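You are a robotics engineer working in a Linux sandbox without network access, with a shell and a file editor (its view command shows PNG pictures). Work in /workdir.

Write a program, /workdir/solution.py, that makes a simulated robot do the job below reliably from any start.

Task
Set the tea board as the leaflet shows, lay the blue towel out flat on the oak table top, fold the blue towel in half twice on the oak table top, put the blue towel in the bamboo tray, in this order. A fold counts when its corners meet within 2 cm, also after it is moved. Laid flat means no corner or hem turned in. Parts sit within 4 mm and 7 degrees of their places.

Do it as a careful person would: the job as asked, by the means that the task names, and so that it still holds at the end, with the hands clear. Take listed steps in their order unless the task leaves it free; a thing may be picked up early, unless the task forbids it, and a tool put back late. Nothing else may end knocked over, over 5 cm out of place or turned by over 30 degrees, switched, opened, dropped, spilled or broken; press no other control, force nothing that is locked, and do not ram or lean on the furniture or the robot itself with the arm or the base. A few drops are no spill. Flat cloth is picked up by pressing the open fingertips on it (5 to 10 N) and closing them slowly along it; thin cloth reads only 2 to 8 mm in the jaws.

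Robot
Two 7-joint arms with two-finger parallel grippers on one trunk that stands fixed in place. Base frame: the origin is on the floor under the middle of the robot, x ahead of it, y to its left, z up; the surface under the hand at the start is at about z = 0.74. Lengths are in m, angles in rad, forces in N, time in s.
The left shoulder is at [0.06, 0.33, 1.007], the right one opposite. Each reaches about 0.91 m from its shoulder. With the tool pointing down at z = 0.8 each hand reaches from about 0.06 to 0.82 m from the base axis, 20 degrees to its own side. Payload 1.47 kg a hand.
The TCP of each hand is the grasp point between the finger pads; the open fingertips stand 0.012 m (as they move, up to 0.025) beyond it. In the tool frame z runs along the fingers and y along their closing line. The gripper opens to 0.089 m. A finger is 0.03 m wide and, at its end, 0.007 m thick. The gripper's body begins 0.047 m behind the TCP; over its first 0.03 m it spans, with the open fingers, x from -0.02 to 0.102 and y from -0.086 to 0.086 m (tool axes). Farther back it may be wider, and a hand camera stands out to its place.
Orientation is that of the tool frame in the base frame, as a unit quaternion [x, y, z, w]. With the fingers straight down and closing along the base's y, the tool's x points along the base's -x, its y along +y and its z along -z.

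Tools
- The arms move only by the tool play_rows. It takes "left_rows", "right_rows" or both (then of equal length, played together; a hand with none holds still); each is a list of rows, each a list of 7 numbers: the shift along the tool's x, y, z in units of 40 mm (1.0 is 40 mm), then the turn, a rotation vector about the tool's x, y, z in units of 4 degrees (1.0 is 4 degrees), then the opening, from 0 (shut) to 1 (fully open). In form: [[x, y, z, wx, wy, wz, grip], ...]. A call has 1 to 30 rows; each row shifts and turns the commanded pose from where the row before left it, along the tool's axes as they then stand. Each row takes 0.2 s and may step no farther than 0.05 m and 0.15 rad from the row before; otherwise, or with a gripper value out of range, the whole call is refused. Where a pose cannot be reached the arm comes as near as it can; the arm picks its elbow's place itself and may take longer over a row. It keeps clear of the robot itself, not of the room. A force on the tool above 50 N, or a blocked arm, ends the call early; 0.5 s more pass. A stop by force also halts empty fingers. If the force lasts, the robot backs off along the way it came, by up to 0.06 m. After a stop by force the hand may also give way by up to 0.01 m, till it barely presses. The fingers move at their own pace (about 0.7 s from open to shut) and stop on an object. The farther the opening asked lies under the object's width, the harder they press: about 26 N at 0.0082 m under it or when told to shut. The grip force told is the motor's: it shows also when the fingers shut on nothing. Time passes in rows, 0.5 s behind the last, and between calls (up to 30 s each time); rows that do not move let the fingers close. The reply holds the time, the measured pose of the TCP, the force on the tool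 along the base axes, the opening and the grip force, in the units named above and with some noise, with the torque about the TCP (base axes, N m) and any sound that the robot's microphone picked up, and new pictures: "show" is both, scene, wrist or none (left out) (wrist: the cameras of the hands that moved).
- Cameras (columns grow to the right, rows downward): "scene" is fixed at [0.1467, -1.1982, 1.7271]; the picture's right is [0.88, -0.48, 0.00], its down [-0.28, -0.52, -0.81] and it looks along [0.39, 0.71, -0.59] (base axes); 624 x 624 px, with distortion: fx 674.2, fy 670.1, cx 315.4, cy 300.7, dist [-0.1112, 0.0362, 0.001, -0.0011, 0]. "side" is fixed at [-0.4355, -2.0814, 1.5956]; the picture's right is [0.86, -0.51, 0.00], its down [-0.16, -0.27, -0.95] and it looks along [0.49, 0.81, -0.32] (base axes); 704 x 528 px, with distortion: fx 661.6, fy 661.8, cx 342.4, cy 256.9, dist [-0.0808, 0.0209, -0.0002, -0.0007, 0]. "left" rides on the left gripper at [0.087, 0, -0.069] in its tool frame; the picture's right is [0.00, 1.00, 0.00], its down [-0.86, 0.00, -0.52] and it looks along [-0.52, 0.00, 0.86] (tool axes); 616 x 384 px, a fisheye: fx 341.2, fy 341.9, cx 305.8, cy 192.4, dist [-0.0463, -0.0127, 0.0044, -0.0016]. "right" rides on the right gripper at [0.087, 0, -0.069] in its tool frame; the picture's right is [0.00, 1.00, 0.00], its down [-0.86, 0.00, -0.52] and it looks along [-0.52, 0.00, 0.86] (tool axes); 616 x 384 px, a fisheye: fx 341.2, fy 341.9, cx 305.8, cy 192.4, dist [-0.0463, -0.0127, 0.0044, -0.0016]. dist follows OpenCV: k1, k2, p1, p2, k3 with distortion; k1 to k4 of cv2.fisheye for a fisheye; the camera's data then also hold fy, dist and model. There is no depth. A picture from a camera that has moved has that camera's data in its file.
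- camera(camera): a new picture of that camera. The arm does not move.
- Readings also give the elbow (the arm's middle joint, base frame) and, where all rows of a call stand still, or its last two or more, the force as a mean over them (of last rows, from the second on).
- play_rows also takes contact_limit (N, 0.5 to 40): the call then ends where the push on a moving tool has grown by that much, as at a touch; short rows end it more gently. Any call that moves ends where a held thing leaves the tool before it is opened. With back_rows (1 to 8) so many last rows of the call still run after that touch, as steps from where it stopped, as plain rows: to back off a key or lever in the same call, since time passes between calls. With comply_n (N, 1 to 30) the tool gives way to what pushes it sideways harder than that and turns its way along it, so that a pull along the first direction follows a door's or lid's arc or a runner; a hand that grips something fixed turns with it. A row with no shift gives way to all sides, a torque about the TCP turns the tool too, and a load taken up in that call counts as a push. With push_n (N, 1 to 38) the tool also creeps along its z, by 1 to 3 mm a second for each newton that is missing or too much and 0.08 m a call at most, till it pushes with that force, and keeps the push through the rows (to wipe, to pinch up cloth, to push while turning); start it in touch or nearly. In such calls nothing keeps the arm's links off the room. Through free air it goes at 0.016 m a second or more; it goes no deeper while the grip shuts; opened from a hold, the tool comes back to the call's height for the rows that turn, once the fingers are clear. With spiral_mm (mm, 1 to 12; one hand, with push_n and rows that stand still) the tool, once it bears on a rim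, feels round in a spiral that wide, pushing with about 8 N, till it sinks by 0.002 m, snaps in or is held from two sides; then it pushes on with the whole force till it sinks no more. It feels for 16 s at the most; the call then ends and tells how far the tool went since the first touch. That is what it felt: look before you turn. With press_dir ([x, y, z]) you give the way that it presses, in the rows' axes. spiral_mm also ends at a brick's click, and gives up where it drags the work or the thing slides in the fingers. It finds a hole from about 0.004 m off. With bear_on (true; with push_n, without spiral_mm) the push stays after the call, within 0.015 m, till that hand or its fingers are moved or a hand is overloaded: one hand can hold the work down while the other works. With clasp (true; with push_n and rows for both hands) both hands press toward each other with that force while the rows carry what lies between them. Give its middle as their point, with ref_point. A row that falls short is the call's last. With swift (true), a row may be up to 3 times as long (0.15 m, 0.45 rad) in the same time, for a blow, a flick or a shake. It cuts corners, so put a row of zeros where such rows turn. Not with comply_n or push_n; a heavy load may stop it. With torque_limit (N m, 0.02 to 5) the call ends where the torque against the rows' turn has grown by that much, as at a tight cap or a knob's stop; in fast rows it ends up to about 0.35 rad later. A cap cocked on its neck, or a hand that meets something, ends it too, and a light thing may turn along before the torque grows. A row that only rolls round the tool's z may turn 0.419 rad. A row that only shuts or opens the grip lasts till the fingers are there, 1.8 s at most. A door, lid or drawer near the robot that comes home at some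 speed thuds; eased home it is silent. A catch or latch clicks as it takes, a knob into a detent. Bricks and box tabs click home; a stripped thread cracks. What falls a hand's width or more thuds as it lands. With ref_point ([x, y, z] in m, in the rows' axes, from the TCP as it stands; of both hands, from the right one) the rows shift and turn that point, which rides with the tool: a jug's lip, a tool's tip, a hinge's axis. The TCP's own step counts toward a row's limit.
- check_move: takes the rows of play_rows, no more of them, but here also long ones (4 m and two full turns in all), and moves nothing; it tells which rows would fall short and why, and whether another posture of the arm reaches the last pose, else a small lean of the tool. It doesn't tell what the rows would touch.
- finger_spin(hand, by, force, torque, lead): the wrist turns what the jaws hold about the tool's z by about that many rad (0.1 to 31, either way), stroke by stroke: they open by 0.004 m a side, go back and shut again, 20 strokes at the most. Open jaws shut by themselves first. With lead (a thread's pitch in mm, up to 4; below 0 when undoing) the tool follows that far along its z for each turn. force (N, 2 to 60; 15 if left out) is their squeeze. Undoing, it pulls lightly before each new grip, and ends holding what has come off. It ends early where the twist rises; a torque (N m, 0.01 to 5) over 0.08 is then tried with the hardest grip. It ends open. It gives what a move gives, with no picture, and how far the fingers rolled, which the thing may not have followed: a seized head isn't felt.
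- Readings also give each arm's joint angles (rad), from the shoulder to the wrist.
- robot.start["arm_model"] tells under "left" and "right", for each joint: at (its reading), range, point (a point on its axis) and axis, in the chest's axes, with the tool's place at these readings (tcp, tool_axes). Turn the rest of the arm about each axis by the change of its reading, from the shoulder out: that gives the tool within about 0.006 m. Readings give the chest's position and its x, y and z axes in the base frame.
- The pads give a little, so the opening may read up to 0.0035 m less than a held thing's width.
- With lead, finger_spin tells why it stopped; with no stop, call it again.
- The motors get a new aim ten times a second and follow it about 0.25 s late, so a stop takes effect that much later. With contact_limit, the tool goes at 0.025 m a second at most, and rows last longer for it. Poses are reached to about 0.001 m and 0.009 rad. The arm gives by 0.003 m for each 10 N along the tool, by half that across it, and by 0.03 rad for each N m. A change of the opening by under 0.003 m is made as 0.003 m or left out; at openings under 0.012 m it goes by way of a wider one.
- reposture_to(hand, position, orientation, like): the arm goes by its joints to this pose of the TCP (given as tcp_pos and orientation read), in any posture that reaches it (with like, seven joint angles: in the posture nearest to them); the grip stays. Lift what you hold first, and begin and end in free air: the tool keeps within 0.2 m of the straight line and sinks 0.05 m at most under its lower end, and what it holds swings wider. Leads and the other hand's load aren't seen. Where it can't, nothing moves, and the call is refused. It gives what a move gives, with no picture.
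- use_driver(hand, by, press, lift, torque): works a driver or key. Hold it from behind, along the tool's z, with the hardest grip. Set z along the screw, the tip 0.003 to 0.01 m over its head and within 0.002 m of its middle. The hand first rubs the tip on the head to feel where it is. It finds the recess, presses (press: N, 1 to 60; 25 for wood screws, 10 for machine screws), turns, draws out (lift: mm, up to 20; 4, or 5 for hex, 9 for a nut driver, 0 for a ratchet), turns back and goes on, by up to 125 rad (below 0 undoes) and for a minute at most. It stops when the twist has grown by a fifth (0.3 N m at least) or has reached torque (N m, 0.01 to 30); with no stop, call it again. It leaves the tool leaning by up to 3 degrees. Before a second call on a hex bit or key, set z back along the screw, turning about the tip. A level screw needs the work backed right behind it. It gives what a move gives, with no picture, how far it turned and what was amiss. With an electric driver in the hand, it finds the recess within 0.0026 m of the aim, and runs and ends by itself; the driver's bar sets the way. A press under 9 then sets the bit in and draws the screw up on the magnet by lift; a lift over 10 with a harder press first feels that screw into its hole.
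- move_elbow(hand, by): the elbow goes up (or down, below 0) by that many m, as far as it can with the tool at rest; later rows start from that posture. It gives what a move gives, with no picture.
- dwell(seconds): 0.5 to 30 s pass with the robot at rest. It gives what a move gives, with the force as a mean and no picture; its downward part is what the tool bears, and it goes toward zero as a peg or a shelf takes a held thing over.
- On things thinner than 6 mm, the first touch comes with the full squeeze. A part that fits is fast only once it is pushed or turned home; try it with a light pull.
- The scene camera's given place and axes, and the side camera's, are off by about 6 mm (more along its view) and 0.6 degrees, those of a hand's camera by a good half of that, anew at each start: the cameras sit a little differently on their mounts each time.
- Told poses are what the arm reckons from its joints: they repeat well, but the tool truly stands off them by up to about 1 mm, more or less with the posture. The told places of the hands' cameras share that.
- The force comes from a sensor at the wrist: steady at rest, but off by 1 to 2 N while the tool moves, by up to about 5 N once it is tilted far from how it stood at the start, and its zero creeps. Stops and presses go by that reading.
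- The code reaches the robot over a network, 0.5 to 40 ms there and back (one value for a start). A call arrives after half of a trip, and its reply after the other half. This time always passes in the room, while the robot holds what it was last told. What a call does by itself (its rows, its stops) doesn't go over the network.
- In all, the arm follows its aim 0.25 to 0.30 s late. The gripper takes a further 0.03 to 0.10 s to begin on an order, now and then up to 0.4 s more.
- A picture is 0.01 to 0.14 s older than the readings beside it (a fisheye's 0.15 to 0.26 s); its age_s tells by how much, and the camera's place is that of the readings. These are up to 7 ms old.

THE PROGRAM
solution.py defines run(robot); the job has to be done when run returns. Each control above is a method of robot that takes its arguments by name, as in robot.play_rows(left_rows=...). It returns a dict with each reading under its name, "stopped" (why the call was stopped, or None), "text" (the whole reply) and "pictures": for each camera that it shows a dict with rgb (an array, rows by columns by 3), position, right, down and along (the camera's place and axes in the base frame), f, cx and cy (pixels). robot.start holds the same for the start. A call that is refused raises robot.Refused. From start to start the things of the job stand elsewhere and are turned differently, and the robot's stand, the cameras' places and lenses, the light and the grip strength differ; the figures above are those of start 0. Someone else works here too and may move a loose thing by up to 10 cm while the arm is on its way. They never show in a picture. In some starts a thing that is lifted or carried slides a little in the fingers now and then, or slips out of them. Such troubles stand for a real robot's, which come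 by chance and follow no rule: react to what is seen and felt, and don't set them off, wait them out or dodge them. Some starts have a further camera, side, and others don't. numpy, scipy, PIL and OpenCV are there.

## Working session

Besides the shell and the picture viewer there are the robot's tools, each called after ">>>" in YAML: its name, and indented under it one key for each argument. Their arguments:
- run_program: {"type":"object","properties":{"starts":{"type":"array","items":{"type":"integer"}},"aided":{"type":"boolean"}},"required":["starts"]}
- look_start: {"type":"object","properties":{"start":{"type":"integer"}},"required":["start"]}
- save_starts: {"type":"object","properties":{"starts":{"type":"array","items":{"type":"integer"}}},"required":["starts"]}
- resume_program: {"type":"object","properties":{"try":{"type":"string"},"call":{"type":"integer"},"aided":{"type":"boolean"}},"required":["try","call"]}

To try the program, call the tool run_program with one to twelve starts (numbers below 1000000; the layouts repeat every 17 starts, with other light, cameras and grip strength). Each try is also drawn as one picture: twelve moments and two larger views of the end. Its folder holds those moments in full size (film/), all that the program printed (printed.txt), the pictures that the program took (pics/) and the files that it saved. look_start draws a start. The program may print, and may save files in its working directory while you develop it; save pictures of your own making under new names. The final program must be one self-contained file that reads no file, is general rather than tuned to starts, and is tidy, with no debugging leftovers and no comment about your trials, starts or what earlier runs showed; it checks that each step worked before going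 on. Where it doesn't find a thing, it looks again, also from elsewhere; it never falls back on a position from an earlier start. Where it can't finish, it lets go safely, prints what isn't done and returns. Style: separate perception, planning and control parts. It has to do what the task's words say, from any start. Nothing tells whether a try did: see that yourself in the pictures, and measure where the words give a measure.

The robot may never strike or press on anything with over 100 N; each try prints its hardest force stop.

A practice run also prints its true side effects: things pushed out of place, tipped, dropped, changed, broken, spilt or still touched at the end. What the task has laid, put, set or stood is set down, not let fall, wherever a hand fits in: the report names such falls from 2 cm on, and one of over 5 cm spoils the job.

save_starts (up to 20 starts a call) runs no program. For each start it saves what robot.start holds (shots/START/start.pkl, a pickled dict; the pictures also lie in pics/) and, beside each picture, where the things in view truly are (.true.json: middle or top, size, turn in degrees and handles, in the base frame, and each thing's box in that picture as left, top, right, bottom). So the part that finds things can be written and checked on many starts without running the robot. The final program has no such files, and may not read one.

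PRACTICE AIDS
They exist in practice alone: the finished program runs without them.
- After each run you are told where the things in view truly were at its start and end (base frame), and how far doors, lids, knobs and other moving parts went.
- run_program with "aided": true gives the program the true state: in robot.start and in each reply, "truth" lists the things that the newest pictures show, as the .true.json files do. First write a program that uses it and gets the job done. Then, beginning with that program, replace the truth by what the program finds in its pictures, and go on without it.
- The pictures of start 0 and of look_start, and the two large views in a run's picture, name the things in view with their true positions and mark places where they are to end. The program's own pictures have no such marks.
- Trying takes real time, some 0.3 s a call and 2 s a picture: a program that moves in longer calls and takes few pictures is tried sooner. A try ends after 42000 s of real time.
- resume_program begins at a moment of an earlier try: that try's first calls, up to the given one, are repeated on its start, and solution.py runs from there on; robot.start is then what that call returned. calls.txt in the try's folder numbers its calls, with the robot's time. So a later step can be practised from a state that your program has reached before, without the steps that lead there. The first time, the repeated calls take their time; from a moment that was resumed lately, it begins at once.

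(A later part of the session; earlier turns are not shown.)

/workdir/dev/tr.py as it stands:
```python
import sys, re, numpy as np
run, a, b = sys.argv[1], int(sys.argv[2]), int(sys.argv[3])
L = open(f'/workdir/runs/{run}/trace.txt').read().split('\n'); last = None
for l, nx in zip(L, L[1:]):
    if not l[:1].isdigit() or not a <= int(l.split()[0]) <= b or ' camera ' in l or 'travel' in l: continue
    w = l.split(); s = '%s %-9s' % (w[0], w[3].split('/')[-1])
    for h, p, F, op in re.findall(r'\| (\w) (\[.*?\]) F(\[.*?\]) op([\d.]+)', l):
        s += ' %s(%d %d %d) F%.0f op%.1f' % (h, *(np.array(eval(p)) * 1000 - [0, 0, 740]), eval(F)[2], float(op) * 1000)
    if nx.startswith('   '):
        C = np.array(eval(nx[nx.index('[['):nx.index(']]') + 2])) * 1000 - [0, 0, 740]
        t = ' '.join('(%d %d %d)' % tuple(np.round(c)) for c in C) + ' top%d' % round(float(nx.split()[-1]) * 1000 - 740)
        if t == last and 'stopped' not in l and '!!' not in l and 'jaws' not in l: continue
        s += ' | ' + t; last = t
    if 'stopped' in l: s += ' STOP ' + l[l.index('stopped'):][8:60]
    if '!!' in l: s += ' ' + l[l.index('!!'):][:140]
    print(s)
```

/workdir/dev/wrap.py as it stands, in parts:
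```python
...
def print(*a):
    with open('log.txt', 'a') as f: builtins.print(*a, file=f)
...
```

View /tmp/a.png

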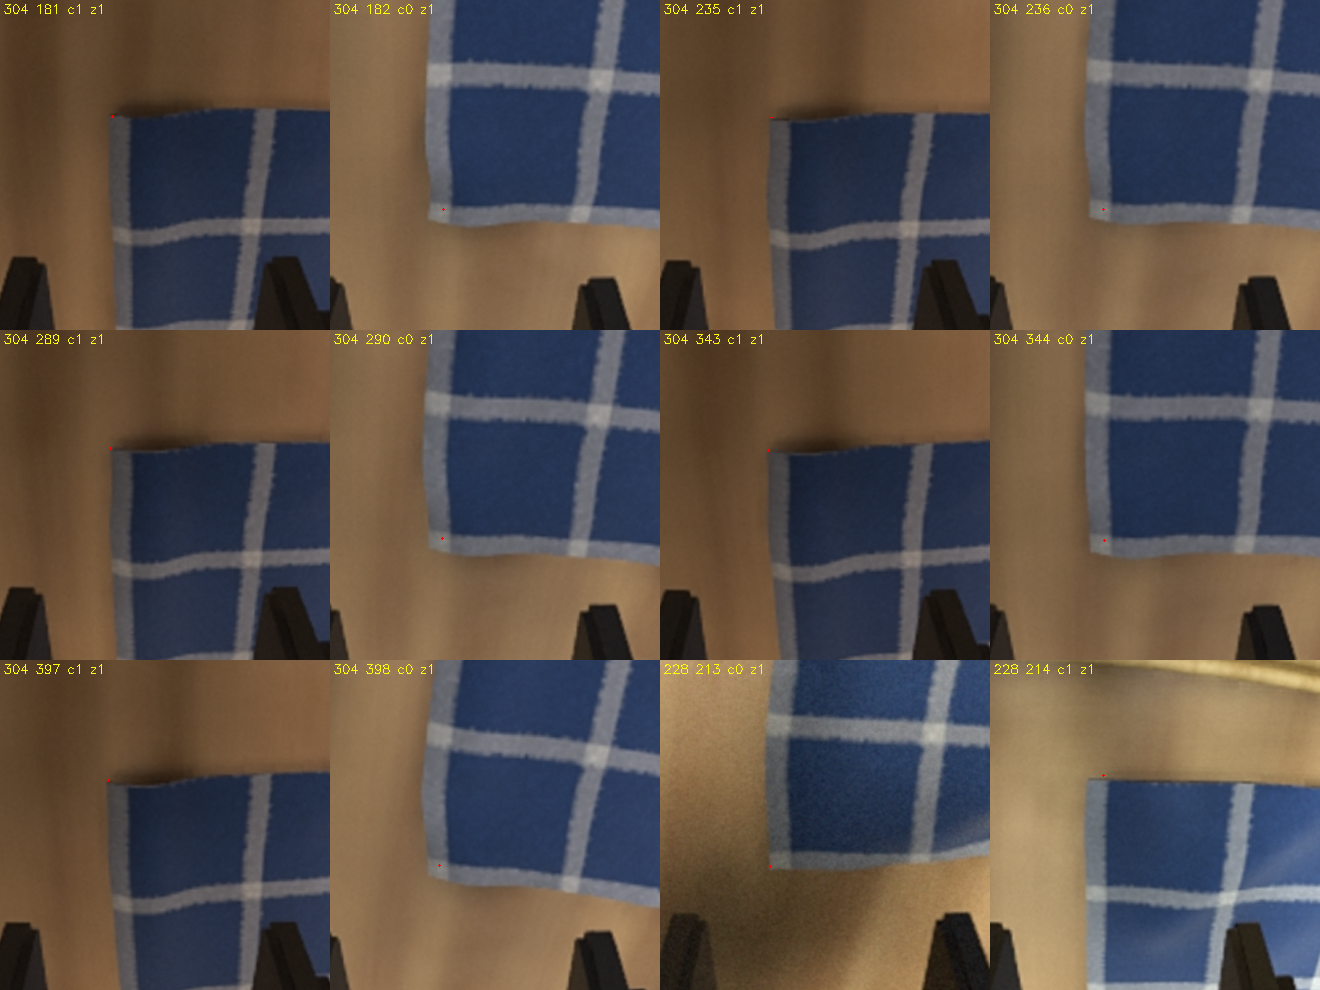

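```bash
cd /workdir; python3 - <<'EOF'
import re,subprocess
for s in (210,248,267,288,309,325,353,357,399):
    run=f'021_start{s}'; L=open(f'/workdir/runs/{run}/log.txt').read().split('\n')
    i=[k for k,l in enumerate(L) if l.startswith('VARIANT')][1]
    a=[int(l.split()[2]) for l in L[:i] if l.startswith('LOOK')][-1]; b=[int(l.split()[2]) for l in L[i:] if l.startswith('LOOK')][0]
    out=subprocess.run(['python3','dev/tr.py',run,str(a),str(b)],capture_output=True,text=True).stdout.split('\n')
    out=[o for o in out if o and o.split()[1] in('touch_down','jaws','carry')]
    k=[j for j,o in enumerate(out) if 'jaws' in o][0]
    print('==',s); print('\n'.join(o[4:130] for o in out[k-1:k+2]))
EOF
for s in 210 228 248 267 288 304 309 325 353 357 399; do echo "== $s: $(awk '/^LOOK/{for(i=1;i<=NF;i++) if($i=="|") printf "%s ", $(i+2)} /smooth/{printf "s "} /TAKE False/{printf "x "} /TAKE True/{printf (gsub(/\(\[/,"")==2?"T2 ":"T1 ")} /^VARIANT/{printf "| "} /^FOLD1/{printf "F1 "}' runs/021_start$s/log.txt)"; done
```

```text
== 210: 0.24 | T2 0.27 T2 0.55 T2 0.97 s 0.97 s 0.98 s 0.99 T2 0.50 F1 T1 0.27 T1 0.23 | x 0.23 T1 0.22 T2 0.27 x 0.27 T2 0.45 T2 0.70 T2 
== 228: 0.24 | x 0.24 T1 0.61 T2 0.85 T2 0.74 T2 0.95 s 0.96 s 0.97 s 0.98 s 0.97 s 0.97 T2 0.98 s 1.00 s 1.00 T2 0.66 T2 0.96 s 0.97 s 1.00 s 1.00 F1 | T1 0.56 T2 0.62 T2 0.98 s 
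== 248: 0.34 | T2 0.82 T2 0.94 s 0.93 s 0.95 T2 0.90 T2 0.94 s 0.95 s 0.97 s 1.00 T2 0.48 F1 T1 0.26 T1 0.25 | T1 0.37 T2 0.56 x 0.56 T2 0.72 T2 0.74 T2 
== 267: 0.27 | T2 0.67 T2 0.96 s 0.96 s 0.96 T2 0.49 F1 T1 0.28 T1 0.37 | T1 0.43 T2 0.50 T2 0.97 s 0.97 s 0.98 T2 0.48 F1 T1 0.28 | T1 0.36 T2 0.38 x 0.38 x 0.38 x 0.38 T1 
== 288: 0.24 | x 0.24 T2 0.67 T2 0.96 s 0.97 s 0.98 T2 0.47 F1 T1 0.26 T1 0.25 | T1 0.66 T2 0.66 T2 0.89 T2 0.97 s 0.98 s 0.99 s 0.99 s 0.98 s 0.98 T2 0.98 s 0.98 s 
== 304: 0.27 | T2 0.80 T2 0.96 s 0.96 s 0.97 s 0.98 s 0.97 s 1.00 T2 0.97 s 0.99 s 1.00 s 1.00 s 0.99 s 1.00 T2 0.97 s 0.98 s 0.99 s 1.00 s 0.99 s 1.00 T2 0.99 s 1.00 s 1.00 s 0.98 s 0.98 s 1.00 T2 0.97 s 0.99 s 0.99 s 0.99 s 0.99 s 1.00 T2 
== 309: 0.24 | T2 0.39 T2 0.54 T2 0.97 s 0.97 s 0.98 T2 0.52 F1 T1 0.28 T1 0.29 | x 0.29 T1 0.45 T2 0.56 T2 0.97 s 0.98 s 0.98 T2 0.50 F1 T1 
== 325: 0.29 | T2 0.84 T2 0.97 s 0.98 s 0.99 T2 0.97 s 0.98 s 0.99 T2 0.52 F1 T1 0.27 T1 0.29 | T1 0.33 T2 0.42 T2 0.67 T2 0.75 T2 
== 353: 0.31 | T2 0.78 T2 0.94 s 0.96 s 0.98 T2 0.97 s 0.97 s 0.97 T2 0.47 F1 T1 0.27 T1 0.26 | T1 0.35 T2 0.30 T2 0.45 T2 0.43 T2 0.45 T1 
== 357: 0.29 | T2 0.67 T2 0.98 s 0.98 s 0.98 T2 0.49 F1 T1 0.25 T1 0.26 | T1 0.28 T2 0.41 x 0.41 T2 0.82 T2 0.95 s 0.95 s 0.94 s 0.97 s 0.96 T2 0.96 s 0.97 s 0.98 T2 0.96 s 0.97 s 0.98 T2 
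== 399: 0.24 | T2 0.40 T2 0.59 T2 0.96 s 0.97 s 0.98 T2 0.49 F1 T1 0.25 T1 0.35 | T1 0.42 T2 0.48 T2 0.93 s 0.96 s 0.96 T2 0.48 F1 T1 0.27 T1 Traceback (most recent call last):
  File "<stdin>", line 8, in <module>
IndexError: list index out of range
```

```bash
cd /workdir; ls; ls parts dev; wc -l parts/*.py
```

```text
build.sh
dev
parts
pics
rep
runs
shots
solution.py
start0
dev:
ana13.py
base0.py
cam.py
cfeat.py
close.py
dbg.py
exp1.py
exp10.py
exp11.py
exp12.py
exp13.py
exp2.py
exp3.py
exp4.py
exp5.py
exp6.py
exp7.py
exp8.py
exp9.py
frames.py
hems.py
kites.py
lib.py
logs.sh
maps.py
mock.py
mont.py
moves.py
plaid.py
plancheck.py
stage.py
states.py
tr.py
wrap.py

parts:
00_head.py
10_geometry.py
20_view.py
22_tea_sight.py
24_table_sight.py
25_tray_sight.py
26_cloth_sight.py
40_plan.py
44_cloth_plan.py
50_control.py
60_station.py
70_tea.py
75_cloth_hands.py
80_towel.py
    15 parts/00_head.py
    87 parts/10_geometry.py
    72 parts/20_view.py
   262 parts/22_tea_sight.py
    90 parts/24_table_sight.py
    61 parts/25_tray_sight.py
   190 parts/26_cloth_sight.py
   151 parts/40_plan.py
   361 parts/44_cloth_plan.py
   127 parts/50_control.py
    55 parts/60_station.py
   295 parts/70_tea.py
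   114 parts/75_cloth_hands.py
   167 parts/80_towel.py
  2047 total
```

```bash
cd /workdir; cat parts/75_cloth_hands.py parts/80_towel.py
```

```text
# ---------------------------------------------------------------- control: hands on the towel

class ClothHands:
    """Pinches the towel with one hand or two, moves it by the fingertips and lets go of it."""

    EMPTY = 0.0007          # jaws that close to less than this hold nothing
    FIRM = 0.0013           # and to less than this, too little
    ASIDE = 0.22            # how far outward a hand waits that has nothing to do

    def __init__(self, station):
        self.station, self.arms, self.z = station, station.arms, station.z
        self.hands = []

    def tips(self, hand):
        pose = self.arms.pose(hand)
        return pose.p + TIP * pose.axes[:, 2]

    def middle(self):
        return np.mean([self.tips(hand) for hand in self.hands], axis=0)

    def yaws(self):
        return {hand: self.arms.pose(hand).yaw for hand in SHOULDER}

    def holding(self):
        return [hand for hand in self.hands if self.arms.opening(hand) > self.EMPTY]

    def approach(self, grasp, shut=False):
        """Brings the hands over their holds; a hand that has none gets out of the way."""
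        poses = {hand: hold.pose(grasp.yaws[hand], self.z).shifted(0.07 * UP) for hand, hold in grasp.holds.items()}
        openings = {hand: 0.0 if shut else hold.opening for hand, hold in grasp.holds.items()}
        if len(poses) == 1:
            other = OTHER[next(iter(poses))]
            return self.station.travel({**poses, other: self.station.home(other, self.ASIDE)}, openings, rest=1, ceiling=0.15)
        across = poses["left"].p - poses["right"].p
        more = unit(across) * max(0.0, 0.26 - norm(across)) / 2 + 0.055 * UP
        wide = {"left": poses["left"].shifted(more), "right": poses["right"].shifted(more * [-1, -1, 1])}
        return self.station.travel(wide, openings, ceiling=0.15) and \
            self.arms.move({hand: [pose] for hand, pose in poses.items()}, speed=0.15, rest=1)

    def touch_down(self, poses):
        """Lowers the hands to poses in which the fingertips would be on the table; False if something is in the way."""
        self.hands = list(poses)
        if not self.arms.move({hand: [pose.shifted(0.028 * UP)] for hand, pose in poses.items()}, speed=0.12):
            return False
        self.arms.move({hand: [pose.shifted(0.004 * UP)] for hand, pose in poses.items()}, speed=0.025, contact_limit=8)
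        return all(self.arms.pose(hand).p[2] < pose.p[2] + 0.018 for hand, pose in poses.items())

    def pinch(self, grasp, pinned=False):
        """Presses the open fingertips down and shuts them slowly; True if every hand has cloth.
        If pinned, the inner fingertip keeps its place and the outer one pushes all layers up to it."""
        if not self.touch_down({hand: hold.pose(grasp.yaws[hand], self.z) for hand, hold in grasp.holds.items()}):
            return False
        hold = max(grasp.holds.values(), key=lambda hold: hold.opening)
        self.arms.move({hand: [self.arms.pose(hand)] for hand in self.hands}, rest=3, push_n=7)
        self.arms.jaws(dict.fromkeys(self.hands, 0.0), rows=round(hold.opening / 0.0068), before=2, after=1, push_n=7,
                       shift=at(heading(hold.inward) * pinned * (hold.opening / 2 - 0.004), 0.0))
        return all(self.FIRM < self.arms.opening(hand) and self.tips(hand)[2] < self.z + 0.018 for hand in self.hands)

    def smooth(self, grasp):
        """Presses the shut fingertips on the cloth and opens them, which draws out a crease."""
        (hand, hold), = grasp.holds.items()
        if self.touch_down({hand: middle_hold(hold.point, hold.inward, 0.0).pose(grasp.yaws[hand], self.z)}):
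            self.arms.jaws({hand: hold.opening}, rows=round(hold.opening / 0.008), before=3, after=1, push_n=5)
        self.arms.go(hand, self.arms.pose(hand).shifted(0.06 * UP), speed=0.1)
        self.hands = []

    def carry(self, way, turns=None, leans=None, slack=0.0, speed=0.2, **options):
        """Takes the point between the fingertips along a way; turns and leans, if given, are the
        hands' at each stop. True if it got there with the cloth in all hands."""
        paths = {}
        for hand in self.hands:
            offset, yaw = (self.tips(hand) - self.middle())[:2], self.arms.pose(hand).yaw
            paths[hand] = [fingertips_at(hand, place + at(turned(offset - slack / 2 * unit(offset), turn), 0.0), yaw + turn, lean)
                           for place, turn, lean in zip(way, turns or [0.0] * len(way), leans or [(0, 0)] * len(way))]
        return self.arms.move(paths, speed=speed, **options) and self.holding() == self.hands

    def stretch(self, most):
        """Draws the hands apart until the cloth is taut."""
        apart = norm(self.tips("left") - self.tips("right"))
        if apart < most - 0.004:
            self.carry([self.middle()], slack=apart - most, speed=0.014, contact_limit=2.5)

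    def hang(self, lay, turn, speed):
        """Lifts the cloth and turns it on the way to the start of the lay."""
        start, first = self.middle(), lay.track()[0] + self.z * UP
        high = at(lay.middle if lay.length > 0.75 * SIDE else start, first[2])
        rise = [start + 0.04 * UP, at((2 * start + high) / 3, self.z + 0.62 * (high[2] - self.z)), high]
        shares = (0.25, 0.5, 0.75, 1.0)
        return self.carry(rise + [high + share * (first - high) for share in shares],
                          [0, 0, 0] + [share * turn for share in shares], slack=0.003, speed=speed, rest=2)

    def lay_down(self, lay, speed):
        return self.carry(lay.track() + self.z * UP, leans=lay.leans(), slack=0.004, speed=speed, rest=1)

    def set_down(self, place):
        """Brings held cloth down on the table as it comes, as near to a place as the arms allow."""
        for share in (1.0, 0.5, 0.0):
            here = self.middle()
            over = here + share * (at(place, min(here[2], self.z + 0.22)) - here)
            if here[2] > self.z + 0.035 and self.holding():
                self.hands = self.holding()
                self.carry([over, at(over, self.z + 0.025)], speed=0.12)

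    def let_go(self, way=None):
        """Opens the jaws and lifts them, drawing them off the cloth along a way."""
        away = np.zeros(2) if way is None else heading(way)
        self.arms.jaws(dict.fromkeys(self.hands, 0.05 if way is None else 0.03), rows=2)
        poses = {hand: self.arms.pose(hand) for hand in self.hands}
        self.arms.move({hand: [fingertips_at(hand, self.tips(hand) + by, pose.yaw, pose.lean)
                               for by in (at(0.03 * away, 0.018), at(0.035 * away, 0.07))]
                        for hand, pose in poses.items()}, speed=0.1)
        self.hands = []

# ---------------------------------------------------------------- the job: the towel

class Towel:
    """Spreads the towel, folds it twice and lays it in the tray. The right hand does the looking."""

    LOOKOUTS = ((0.42, 0.16), (0.4, -0.2), (0.3, 0.2), (0.55, 0.1), (0.45, -0.45))
    SPREADS = 40

    def __init__(self, station, tea):
        self.station, self.arms, self.tea, self.z = station, station.arms, tea, station.z
        self.hands = ClothHands(station)
        self.tray = self.around = None
        self.place = tea.towel[:, :2].mean(0) if len(tea.towel) else np.array(self.LOOKOUTS[0])
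        self.creases, self.spines = [], []
        self.misses = 0

    # -- looking

    def view_of(self, place):
        """A picture from high over a place, with the left hand out of it."""
        bearing = angle_of(place - SHOULDER["right"][:2])
        reach = min(norm(place - SHOULDER["right"][:2]) - 0.07, 0.6)
        pose = looking_at(at(SHOULDER["right"][:2] + reach * heading(bearing), self.z), 0.45, bearing - math.pi, 0.6)
        aside = np.array([0.36, np.clip(place[1] + 0.36, 0.45, 0.65), self.z + 0.28])
        self.station.travel({"right": pose, "left": Pose(aside, allowed_yaw("left", aside, self.arms.pose("left").yaw))},
                            {"right": MAX_OPENING}, rest=2, ceiling=0.15)
        view = self.station.view("right")
        self.station.table.add(view, self.z)
        return view

    def find_tray(self):
        for place in ([] if self.tray is None else [self.tray.middle]) + [np.array(place) for place in self.LOOKOUTS]:
            found = find_tray(self.view_of(place), self.z)
            if found:
                self.tray = found
                return
        raise Unfinished("the tray was not found")

    def look(self):
        """The towel as it lies now; the tray and the free room are brought up to date as well."""
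        lookouts = iter(self.LOOKOUTS)
        for _ in range(len(self.LOOKOUTS) + 3):
            view = self.view_of(self.place)
            cloth = Cloth(view, self.z, self.place)
            moved, self.place = norm(cloth.middle - self.place), cloth.middle
            if cloth.whole or (cloth.found and moved < 0.02):
                break
            if not cloth.found:
                self.place = np.array(next(lookouts, self.LOOKOUTS[0]))
        if not cloth.found:
            raise Unfinished("the towel was not found")
        if self.tray is None or fit_tray(view, self.tray, self.z).quality < 0.6:
            self.tray = find_tray(view, self.z) or self.tray
        if self.tray is None:
            self.find_tray()
        self.station.table.add_under(cloth.grid[cloth.mask][::5])
        self.tea.towel = np.zeros((0, 3))
        self.around = Surroundings(self.station.table, self.tea.board, self.tray, self.tea.clutter(), self.z)
        return cloth

    # -- handling

    def wider(self):
        """A pinch that has missed is tried again with the jaws a little wider."""
        return 0.007 * (self.misses % 3)

    def still_there(self, grasp, cloth):
        """Whether the hands, over their holds, see the towel where it was."""
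        radius, leeway = (0.14 if cloth.frame else 0.045), (0.008 if cloth.is_open() else 0.018)
        return all(cloth.moved(self.station.view(hand), hold.point, radius, self.z) < leeway for hand, hold in grasp.holds.items())

    def take(self, grasp, cloth, pinned=False):
        if self.hands.approach(grasp) and self.still_there(grasp, cloth):
            if self.hands.pinch(grasp, pinned):
                self.misses = 0
                return True
            self.hands.let_go()
            self.creases += [(hold.point, hold.inward) for hold in grasp.holds.values()]
        self.misses += 1
        return False

    def hang_and_lay(self, grasp, lay, speed, taut=False):
        """Lays the held towel down. True if it went as planned; if not, it is still put on the table."""
        hands = self.hands
        done = hands.hang(lay, grasp.turn, speed)
        if done and taut:
            hands.stretch(SIDE - 0.02)
        done = done and hands.holding() == hands.hands and hands.lay_down(lay, speed)
        if len(hands.holding()) == 1 < len(hands.hands):
            hands.hands = hands.holding()
            empty = OTHER[hands.hands[0]]
            self.station.travel({empty: self.station.home(empty, hands.ASIDE)})
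            if hands.middle()[2] > self.z + 0.2:
                lay = plan_tip_lay(self.around, hands.hands[0]) or lay
                hands.lay_down(lay, speed)
        hands.set_down(lay.middle)
        self.creases = [(hands.tips(hand)[:2], lay.way + math.pi) for hand in hands.hands]
        self.place = lay.middle
        hands.let_go(lay.way)
        return done

    def smooth(self, cloth):
        """Makes one stroke, as that may shift the towel; False if there is none to make."""
        for stroke, crease in plan_strokes(cloth.frame, self.creases):
            self.creases = [other for other in self.creases if other is not crease]
            grasp = plan_stroke(stroke, self.around, self.hands.yaws())
            if grasp and self.hands.approach(grasp, shut=True):
                self.hands.smooth(grasp)
                return True
        return False

    # -- the steps

    def spread(self, cloth, folded):
        """Hangs the towel from what can be taken of it and lays it down again until it lies open,
        then smooths it."""
        best, stalled, strokes, leeway = 0.0, 0, 0, 0.0075
        others = itertools.cycle((plan_one_hand_spread, plan_unfold))
        for _ in range(self.SPREADS):
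            if cloth.is_flat(leeway) and not self.creases:
                return cloth
            if cloth.is_open() and strokes < 5 and self.smooth(cloth):
                strokes += 1
            else:
                if not self.misses:
                    stalled = 0 if cloth.area > best + 0.004 or cloth.area > 0.8 * SIDE ** 2 else stalled + 1
                    best = max(best, cloth.area)
                planners = [plan_two_hand_spread, plan_one_hand_spread, plan_unfold]
                if folded or stalled >= 2 or self.misses >= 3:
                    planners, best, stalled = [plan_unfold if folded else next(others)] + planners, 0.0, 0
                plans = (planner(cloth, self.around, self.hands.yaws(), self.DEPTH + self.wider()) for planner in planners)
                plan = next(filter(None, plans), None)
                if plan is None:
                    raise Unfinished("the towel lies where it cannot be taken")
                if self.take(plan[0], cloth):
                    self.hang_and_lay(*plan, speed=0.2, taut=len(plan[0].holds) == 2)
                    strokes, folded, leeway = 0, False, min(0.0105, leeway + 0.001 * cloth.is_open())
            cloth = self.look()
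        raise Unfinished("the towel did not come flat")

    DEPTH = 0.036
    OPENINGS = [0.06, 0.07, 0.045]
    INSET = 0.045
    EDGES = staticmethod(lambda spines: [spines[-1] + math.pi])
    TILT = 0.09

    def first_fold(self, cloth):
        return plan_first_fold(cloth, self.around, self.hands.yaws(), self.OPENINGS[0] + self.wider())

    def second_fold(self, cloth):
        return plan_second_fold(cloth, self.spines[0], self.around, self.hands.yaws(), self.OPENINGS[1] + self.wider(), self.tray, self.INSET)

    def stow(self, cloth):
        return plan_stow(cloth, self.EDGES(self.spines), self.around, self.hands.yaws(), self.OPENINGS[2] + self.wider(), self.tray, self.TILT)

    def advance(self, cloth, planner, pinned=False):
        """Takes the towel as planned and lays it down. Returns whether it did, and the towel as it lies then."""
        for _ in range(3):
            plan = cloth.frame and planner(cloth)
            if not plan:
                break
            if self.take(plan[0], cloth, pinned):
                self.spines = [spine + plan[0].turn for spine in self.spines] + [plan[1].way]
                return self.hang_and_lay(*plan, speed=0.11), self.look()
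            cloth = self.look()
        return False, cloth
```

```bash
cd /workdir; cat parts/44_cloth_plan.py
```

```text
# ---------------------------------------------------------------- planning: handling the towel

TIP = finger_reach(0.0)
EASY_STRETCH, FULL_STRETCH = 0.6, 0.635


@dataclass
class Hold:
    """Where the fingertips land: one lies depth inward from point, the other an opening behind it.
    With a tilt the hand leans, so that a fingertip beside the cloth bears too."""
    point: np.ndarray
    inward: float
    depth: float
    opening: float
    tilt: float = 0.0

    def pose(self, yaw, z):
        middle = self.point + heading(self.inward) * (self.depth - self.opening / 2)
        pose = Pose(at(middle, z), yaw, heading(self.inward) * self.tilt)
        return pose.shifted(-finger_reach(self.opening) * pose.axes[:, 2])


def edge_hold(point, inward, depth, tilt=0.03):
    return Hold(point, inward, depth, depth + 0.012, tilt)


def middle_hold(point, way, opening):
    return Hold(point, way, opening / 2, opening)


@dataclass
class Lay:
    """A place for cloth of some length, and the way along which the hands drag it there.
    At the end they lean by lean, with the fingers pointing back along the cloth."""
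    middle: np.ndarray
    way: float
    length: float
    lean: float = 0.0
    merit: float = 0.0
    floor: float = 0.0
    held: float = 0.028     # of the length, in the jaws

    SLIDE = 0.075

    def track(self):
        """The way of the fingertips, or of the point between them, with heights over the table.
        It sinks slowly while the lower hem touches down, so that this trails and isn't tucked under."""
        free, last = self.length - self.held, self.length / 2 - self.held
        first = last - free - self.SLIDE
        stops = ((first, free + 0.028), (first + 0.028, free), (first + 0.078, free - 0.012), (first + 0.133, free - 0.032),
                 (last - 0.025, 0.05), (last, 0.014))
        return np.array([at(self.middle + ahead * heading(self.way), self.floor + height) for ahead, height in stops])

    def leans(self):
        return [-share * self.lean * heading(self.way) for share in (0.0, 0.0, 0.0, 0.2, 0.7, 1.0)]

    def across(self):
        """From the right hand to the left one."""
        side = left_of(heading(self.way))
        return side if side[1] > 0 else -side

    def places(self, hands, stop, z):
        """Where each hand's fingertips are at a stop of the track."""
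        half = at(self.across() * (SIDE / 2 - 0.02), 0.0) * (len(hands) == 2)
        return {hand: self.track()[stop] + z * UP + (half if hand == "left" else -half) for hand in hands}


@dataclass
class Grasp:
    """Holds for one hand or both, the yaws to take them at, and how far the hands turn afterward."""
    holds: dict
    yaws: dict
    turn: float
    merit: float


class Surroundings:
    """The bare table that the towel may lie on, and the things that the hands must keep clear of."""

    def __init__(self, table, board, tray, clutter, z):
        self.z = z
        rim, outs = tray.rim(41)
        self.clutter = np.vstack([clutter] + [at(rim + side * 0.003 * outs, z + TRAY_RIM) for side in (-1, 1)])
        self.inland = table.inland()
        on_board = np.all(abs(turned(MAP_GRID - board.middle[:2], -board.yaw)) < BOARD_SIZE / 2, -1)
        free = table.surface() & (self.inland > 0.005) & ~on_board & (tray.beyond(MAP_GRID) > 0.003)
        self.room = (ndimage.distance_transform_edt(free) - ndimage.distance_transform_edt(~free) - 0.5) * MAP_STEP

    def room_at(self, points):
        """How far points are from anything but bare table."""
        return self.room[map_cells(points)]

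    def inland_at(self, points):
        return self.inland[map_cells(points)]


def fingertips_at(hand, place, yaw, lean=(0.0, 0.0)):
    """The pose with the shut fingertips at a place, leaning outward if the arm needs that."""
    outward = unit(place[:2] - SHOULDER[hand][:2])
    for angle in np.arange(0.0, 1.2, 0.05):
        pose = Pose(place, yaw, np.asarray(lean) + outward * angle)
        pose = pose.shifted(-TIP * pose.axes[:, 2])
        if arm_stretch(hand, pose) < EASY_STRETCH + 0.03 * (place[2] < 0.8):
            break
    return pose


def hand_points(pose, opening):
    """Points all over a hand, as clutter for the other one."""
    shares = np.array(list(itertools.product((0, 0.5, 1), (0, 1), (0, 0.5, 1))))
    local = np.vstack([low + shares * (high - low) for low, high in hand_boxes(opening)])
    return pose.p + np.vstack([local, local * [1, -1, 1]]) @ pose.axes.T


def arms_apart(places):
    """How far the right arm stays to the right of the left hand, and the left arm to the left of the right one."""
    gaps = []
    for hand, side in (("right", 1), ("left", -1)):
        arm, other = places[hand] - SHOULDER[hand][:2], places[OTHER[hand]] - SHOULDER[hand][:2]
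        beyond = other @ unit(arm) > norm(arm)
        gaps.append(norm(other - arm) if beyond else side * other @ left_of(unit(arm)))
    return min(gaps)


def plan_lay(around, hands, length, width, ways, lean=0.0):
    """The best place to lay a cloth that hangs from the hands, dragging it along one of the ways.
    With no width, it hangs from a tip. It stays over the table all the while, in case it slips."""
    half, along = length / 2, np.linspace(0, 1, 7)[:, None]
    edge = np.array([[half, 0], [half, width / 2], [-half, width / 2], [-half, 0]] if width else
                    [[half, 0], [half, 0.03], [-0.3 * half, 0.11], [-half, 0.02]])
    shape = np.vstack([a + along * (b - a) for a, b in zip(edge, edge[1:])])
    shape = np.vstack([shape, shape * [1, -1], shape * [1, 0]])
    slid = shape[shape[:, 0] < -0.9 * half] - [Lay.SLIDE, 0.0]
    middles = MAP_GRID[::2][around.room[::2] > 0.07]
    lays = []
    for way in ways if len(middles) else ():
        hung = middles[:, None] + turned(slid, way)
        room = np.hstack([around.room_at(middles[:, None] + turned(shape, way)), around.room_at(hung) + 0.03])
        merit = (-10 * np.mean(np.maximum(0.05 - room, 0) ** 2, 1) / 0.05 - 4 * np.maximum(0.008 - room.min(1), 0)
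                 - np.maximum(0.05 - around.inland_at(hung).min(1), 0))
        lay = Lay(np.zeros(2), way, length)
        for stop, limit, swing in ((0, 0.66 - 0.5 * (length - SIDE), 0.0), (-1, 0.67, 0.2 * lean)):
            for hand, place in lay.places(hands, stop, 0.0).items():
                reach = np.linalg.norm(middles + place[:2] + swing * heading(way) - SHOULDER[hand][:2], axis=1)
                merit -= np.maximum(reach - limit, 0.22 + swing - reach).clip(0) + 0.02 * reach / len(hands)
        best = int(np.argmax(merit))
        lays.append(Lay(middles[best], way, length, lean, merit[best] - 0.02 * abs(math.sin(way)) * (len(hands) == 2)))
    return max(lays, key=lambda lay: lay.merit, default=None)


def plan_grasp(holds, around, yaws_now, turn=0.0, lay=None):
    """The best yaws for holds, such that the hands still fit when they have turned by turn and
    stand at the end of the lay. The merit is the least room; None if there is none."""
    def options(hand):
        hold, found = holds[hand], []
        for yaw in wrap(hold.inward + math.pi / 2, math.pi) + math.pi * np.arange(-3, 4):
            first = last = hold.pose(yaw, around.z)
            if lay:
                last = fingertips_at(hand, lay.places(holds, -1, around.z)[hand], yaw + turn, lay.leans()[-1])
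            if all(allowed_yaw(hand, pose.p, pose.yaw) == pose.yaw for pose in (first, last)):
                room = min(3 * hand_room(first, hold.opening, around.clutter) - 0.009,
                           3 * hand_room(last, 0.035, around.clutter) - 0.009, FULL_STRETCH - arm_stretch(hand, first))
                found.append((first, last, room))
        return found

    best = None
    for choice in itertools.product(*map(options, holds)):
        room = min(0.03, *(room for _, _, room in choice))
        if len(choice) == 2:
            opening = max(hold.opening for hold in holds.values())
            room = min(room, *(hand_room(choice[0][k], opening, hand_points(choice[1][k], opening)) - 0.012 for k in (0, 1)))
        yaws = {hand: first.yaw for hand, (first, _, _) in zip(holds, choice)}
        merit = room - 0.0005 * sum(abs(yaws[hand] - yaws_now[hand]) for hand in holds)
        if room > 0 and (best is None or merit > best.merit):
            best = Grasp(holds, yaws, turn, merit)
    return best


# ---------------------------------------------------------------- planning: spreading the towel

def hold_at(cloth, index, depth):
    index %= len(cloth.outline)
    return edge_hold(cloth.outline[index], angle_of(cloth.inward[index]), depth)


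def corner_holds(cloth, corner, side, depth):
    """Holds on one side of a corner (0 is the counterclockwise one), each with its worth."""
    for inset, worth in ((0.018, 1.0), (0.032, 0.8)):
        place = corner.point + (inset + 0.8 * corner.missing) * corner.sides[side]
        point = cloth.outline[np.argmin(np.linalg.norm(cloth.outline - place, axis=1))]
        yield edge_hold(point, angle_of(corner.sides[side]) + (math.pi / 2, -math.pi / 2)[side], depth), worth


def hold_pairs(cloth, depth):
    """Pairs of holds as (worth, hold, hold, whether both are at corners). Hung from the two ends
    of a hem the towel comes flat; from a corner and another place it shows that corner's neighbour."""
    def is_direct(first, last):
        way = cloth.stretch(first, last)
        return len(way) * cloth.PACE < 1.15 * norm(cloth.outline[way[0]] - cloth.outline[way[-1]]) + 0.02

    straight = np.exp(-(ndimage.maximum_filter1d(abs(cloth.bends(7)), 11, mode="wrap") / 0.7) ** 2)
    for a, b in itertools.permutations(cloth.corners, 2):
        apart, direct = norm(a.point - b.point), is_direct(a.index, b.index)
        if 0.14 < apart < SIDE + 0.02:
            worth = a.chance * b.chance * (1.0 if direct else 0.55) * min(1.0, 0.2 + 3 * apart)
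            for (first, x), (second, y) in itertools.product(corner_holds(cloth, a, 0, depth), corner_holds(cloth, b, 1, depth)):
                yield worth * x * y, first, second, direct and apart > SIDE - 0.04
    for corner, side in itertools.product(cloth.corners, (0, 1)):
        for index in range(0, len(cloth.outline), 6):
            ends = (corner.index, index) if side == 0 else (index, corner.index)
            way, apart = cloth.stretch(*ends), norm(cloth.outline[index] - corner.point)
            if 0.14 < apart < SIDE and len(way) < 0.55 * len(cloth.outline):
                on_hem = cloth.hem[way].mean() * cloth.hem[index] * is_direct(*ends)
                worth = (corner.chance * straight[index] * (0.08 + 0.14 * cloth.level[index] + 1.5 * apart * on_hem)
                         * min(1.0, 0.3 / (len(way) * cloth.PACE)))
                for first, x in corner_holds(cloth, corner, side, depth):
                    yield worth * x, first, hold_at(cloth, index, depth), False


def plan_two_hand_spread(cloth, around, yaws_now, depth):
    """A grasp and a lay that drags the cloth after the hands without turning it over; or None."""
    lays, best, best_worth = {}, None, 0.015
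    for worth, a, b, whole_hem in sorted(hold_pairs(cloth, depth), key=lambda pair: -pair[0])[:150]:
        for right, left in ((a, b), (b, a)):
            across = left.point - right.point
            if worth <= best_worth or unit(across)[1] < -0.35 or arms_apart({"left": left.point, "right": right.point}) < 0.13:
                continue
            way = 0.0 if (cloth.middle - right.point) @ left_of(across) > 0 else math.pi
            if (way, whole_hem) not in lays:
                lays[way, whole_hem] = plan_lay(around, list(SHOULDER), SIDE if whole_hem else SIDE + 0.04, SIDE,
                                                way + np.radians(np.arange(-20, 21, 5)))
            lay = lays[way, whole_hem]
            if lay is None:
                continue
            turn = wrap(angle_of(lay.across()) - angle_of(across))
            grasp = plan_grasp({"right": right, "left": left}, around, yaws_now, turn, lay)
            merit = grasp and worth * (0.85 + 5 * grasp.merit) * (1 - 0.1 * abs(turn)) * math.exp(2 * lay.merit)
            if grasp and merit > best_worth:
                best, best_worth = (grasp, lay), merit
    return best


def plan_turn(hand, hold, facing, lay, around, yaws_now):
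    """A grasp for one hand, which then turns what faces one way into the way of the lay; or None."""
    turn = wrap(lay.way - facing)
    grasps = [plan_grasp({hand: hold}, around, yaws_now, choice, lay) for choice in (turn, turn - math.copysign(2 * math.pi, turn))]
    return max(filter(None, grasps), key=lambda grasp: grasp.merit - 0.003 * abs(grasp.turn), default=None)


def best_plan(plans):
    return max((plan for plan in plans if plan[0]), default=None,
               key=lambda plan: plan[0].merit + plan[1].merit - 0.004 * abs(plan[0].turn))


def plan_tip_lay(around, hand):
    return plan_lay(around, [hand], 1.3 * SIDE, 0.0, np.radians(np.arange(0, 360, 15)))


def plan_hanging(holds, around, yaws_now, middle):
    """A grasp for one hand at the worthiest hold that it can take, and a lay; or None."""
    lays = {hand: plan_tip_lay(around, hand) for hand in SHOULDER}
    for _, hold in sorted(holds, key=lambda entry: -entry[0]):
        plan = best_plan((plan_turn(hand, hold, angle_of(hold.point - middle), lay, around, yaws_now), lay)
                         for hand, lay in lays.items() if lay)
        if plan:
            return plan
    return None


def plan_one_hand_spread(cloth, around, yaws_now, depth):
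    """Like plan_two_hand_spread, for one hand: hung from one tip, all of the cloth comes loose."""
    holds = [(worth * (0.2 + corner.chance + max(0.0, corner.sides[0] @ corner.sides[1])), hold)
             for corner in cloth.corners for side in (0, 1) for hold, worth in corner_holds(cloth, corner, side, depth)]
    holds += [(0.1 * cloth.level[index], hold_at(cloth, index, depth)) for index in range(0, len(cloth.outline), 12)]
    return plan_hanging(holds, around, yaws_now, cloth.middle)


def plan_unfold(cloth, around, yaws_now, opening):
    """The same for a towel that lies in layers: a small pinch on top of them takes only the uppermost."""
    holds = [(corner.chance, middle_hold(corner.point + 0.042 * unit(corner.sides.sum(0)), angle_of(side), opening))
             for corner in cloth.corners for side in corner.sides]
    holds += [(0.0, middle_hold(cloth.middle + 0.01 * way, angle_of(way), opening)) for way in spokes(6)]
    return plan_hanging(holds, around, yaws_now, cloth.middle)


def plan_strokes(frame, creases):
    """Where to smooth an open towel: across the creases (place and way) that pinches have left,
    and out along the diagonal at other corners that look short. Each stroke comes with its crease."""
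    strokes = []
    for corner, gap, after, before in zip(frame.corners, frame.gaps, np.roll(frame.corners, -1, 0), np.roll(frame.corners, 1, 0)):
        sides = np.array([unit(after - corner), unit(before - corner)])
        crease = next((crease for crease in creases if norm(crease[0] - corner) < 0.07), None)
        creases = [other for other in creases if other is not crease]
        if crease and gap < 0.012:
            inward, along = sides if abs(sides[0] @ heading(crease[1])) > 0.7 else sides[::-1]
            strokes.insert(0, (middle_hold(corner + 0.036 * inward + 0.016 * along, angle_of(inward), STROKE[0]), crease))
        elif gap > 0.006:
            strokes.append((middle_hold(corner + 0.048 * unit(sides.sum(0)), angle_of(sides.sum(0)), STROKE[1]), crease))
    return [(middle_hold(crease[0] + 0.02 * heading(crease[1]), crease[1], STROKE[0]), crease) for crease in creases] + strokes


STROKE = [0.066, 0.08]


def plan_stroke(stroke, around, yaws_now):
    grasps = [plan_grasp({hand: stroke}, around, yaws_now) for hand in SHOULDER]
    return max(filter(None, grasps), default=None,
               key=lambda grasp: grasp.merit - 0.05 * norm(stroke.point - SHOULDER[next(iter(grasp.holds))][:2]))


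# ---------------------------------------------------------------- planning: folding and stowing
# The towel is folded by pinching up its middle line: the halves hang side by side and are laid down together.

FOLD_LEAN = 0.6


def plan_first_fold(cloth, around, yaws_now, opening):
    """A grasp on both ends of a middle line of the flat towel, and a lay; or None."""
    lay = plan_lay(around, list(SHOULDER), SIDE / 2, SIDE, np.radians(np.arange(-20, 21, 5)), FOLD_LEAN)
    plans = []
    for edge in (0, 1) if lay else ():
        lines = [cloth.frame.between(edge, share) for share in (0.085, 0.915)]
        right, left = sorted((middle_hold(cloth.halfway(a, b), angle_of(b - a), opening) for a, b in lines),
                             key=lambda hold: hold.point[1])
        if arms_apart({"left": left.point, "right": right.point}) > 0.13:
            turn = wrap(angle_of(lay.across()) - angle_of(left.point - right.point))
            plans.append((plan_grasp({"right": right, "left": left}, around, yaws_now, turn, lay), lay))
    return best_plan(plans)


def plan_second_fold(cloth, spine, around, yaws_now, opening, tray, inset):
    """A grasp across the middle of the once folded towel, near its open edge, and a lay for the
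    hand that is nearer to the tray. The first fold is the edge that faces the way spine."""
    frame = cloth.frame
    edge = (frame.facing(spine) + 3) % 4
    a, b = frame.between(edge, inset / frame.sides[edge])
    upper = cloth.halfway(a, b)
    both = upper + np.clip((a + b) / 2 - upper, -0.005, 0.005)
    hold = middle_hold(both, angle_of(b - a), opening)
    for hand in sorted(SHOULDER, key=lambda hand: norm(tray.middle - SHOULDER[hand][:2])):
        lays = [plan_lay(around, [hand], SIDE / 2, SIDE - 2 * inset, [way], FOLD_LEAN) for way in np.radians(np.arange(-90, 91, 15))]
        plan = best_plan((plan_turn(hand, hold, hold.inward + side, lay, around, yaws_now), lay)
                         for lay in filter(None, lays) for side in (0.0, math.pi))
        if plan:
            return plan
    return None


def plan_stow(cloth, facings, around, yaws_now, depth, tray, tilt=0.09):
    """A grasp on the middle of an edge that faces one of some ways, and a lay in the tray."""
    plans = []
    for facing, hand, way in itertools.product(facings, SHOULDER, tray.yaw + np.arange(4) * math.pi / 2):
        a, b = np.roll(cloth.frame.corners, -cloth.frame.facing(facing), 0)[:2]
        hold = edge_hold((a + b) / 2, angle_of(left_of(b - a)), depth, tilt)
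        lay = Lay(tray.middle, way, SIDE / 2, 0.45, floor=TRAY_FLOOR + 0.003, held=depth - 0.003)
        wrist = tray.middle + 0.16 * heading(way)
        lay.merit = min(0.0, around.inland_at(lay.track()[0]) - 0.03) + min(0.0, norm(wrist - SHOULDER[hand][:2]) - 0.27)
        if max(norm(place[:2] - SHOULDER[hand][:2]) for place in (wrist, lay.track()[0])) < 0.68:
            plans.append((plan_turn(hand, hold, hold.inward + math.pi, lay, around, yaws_now), lay))
    return best_plan(plans)
```

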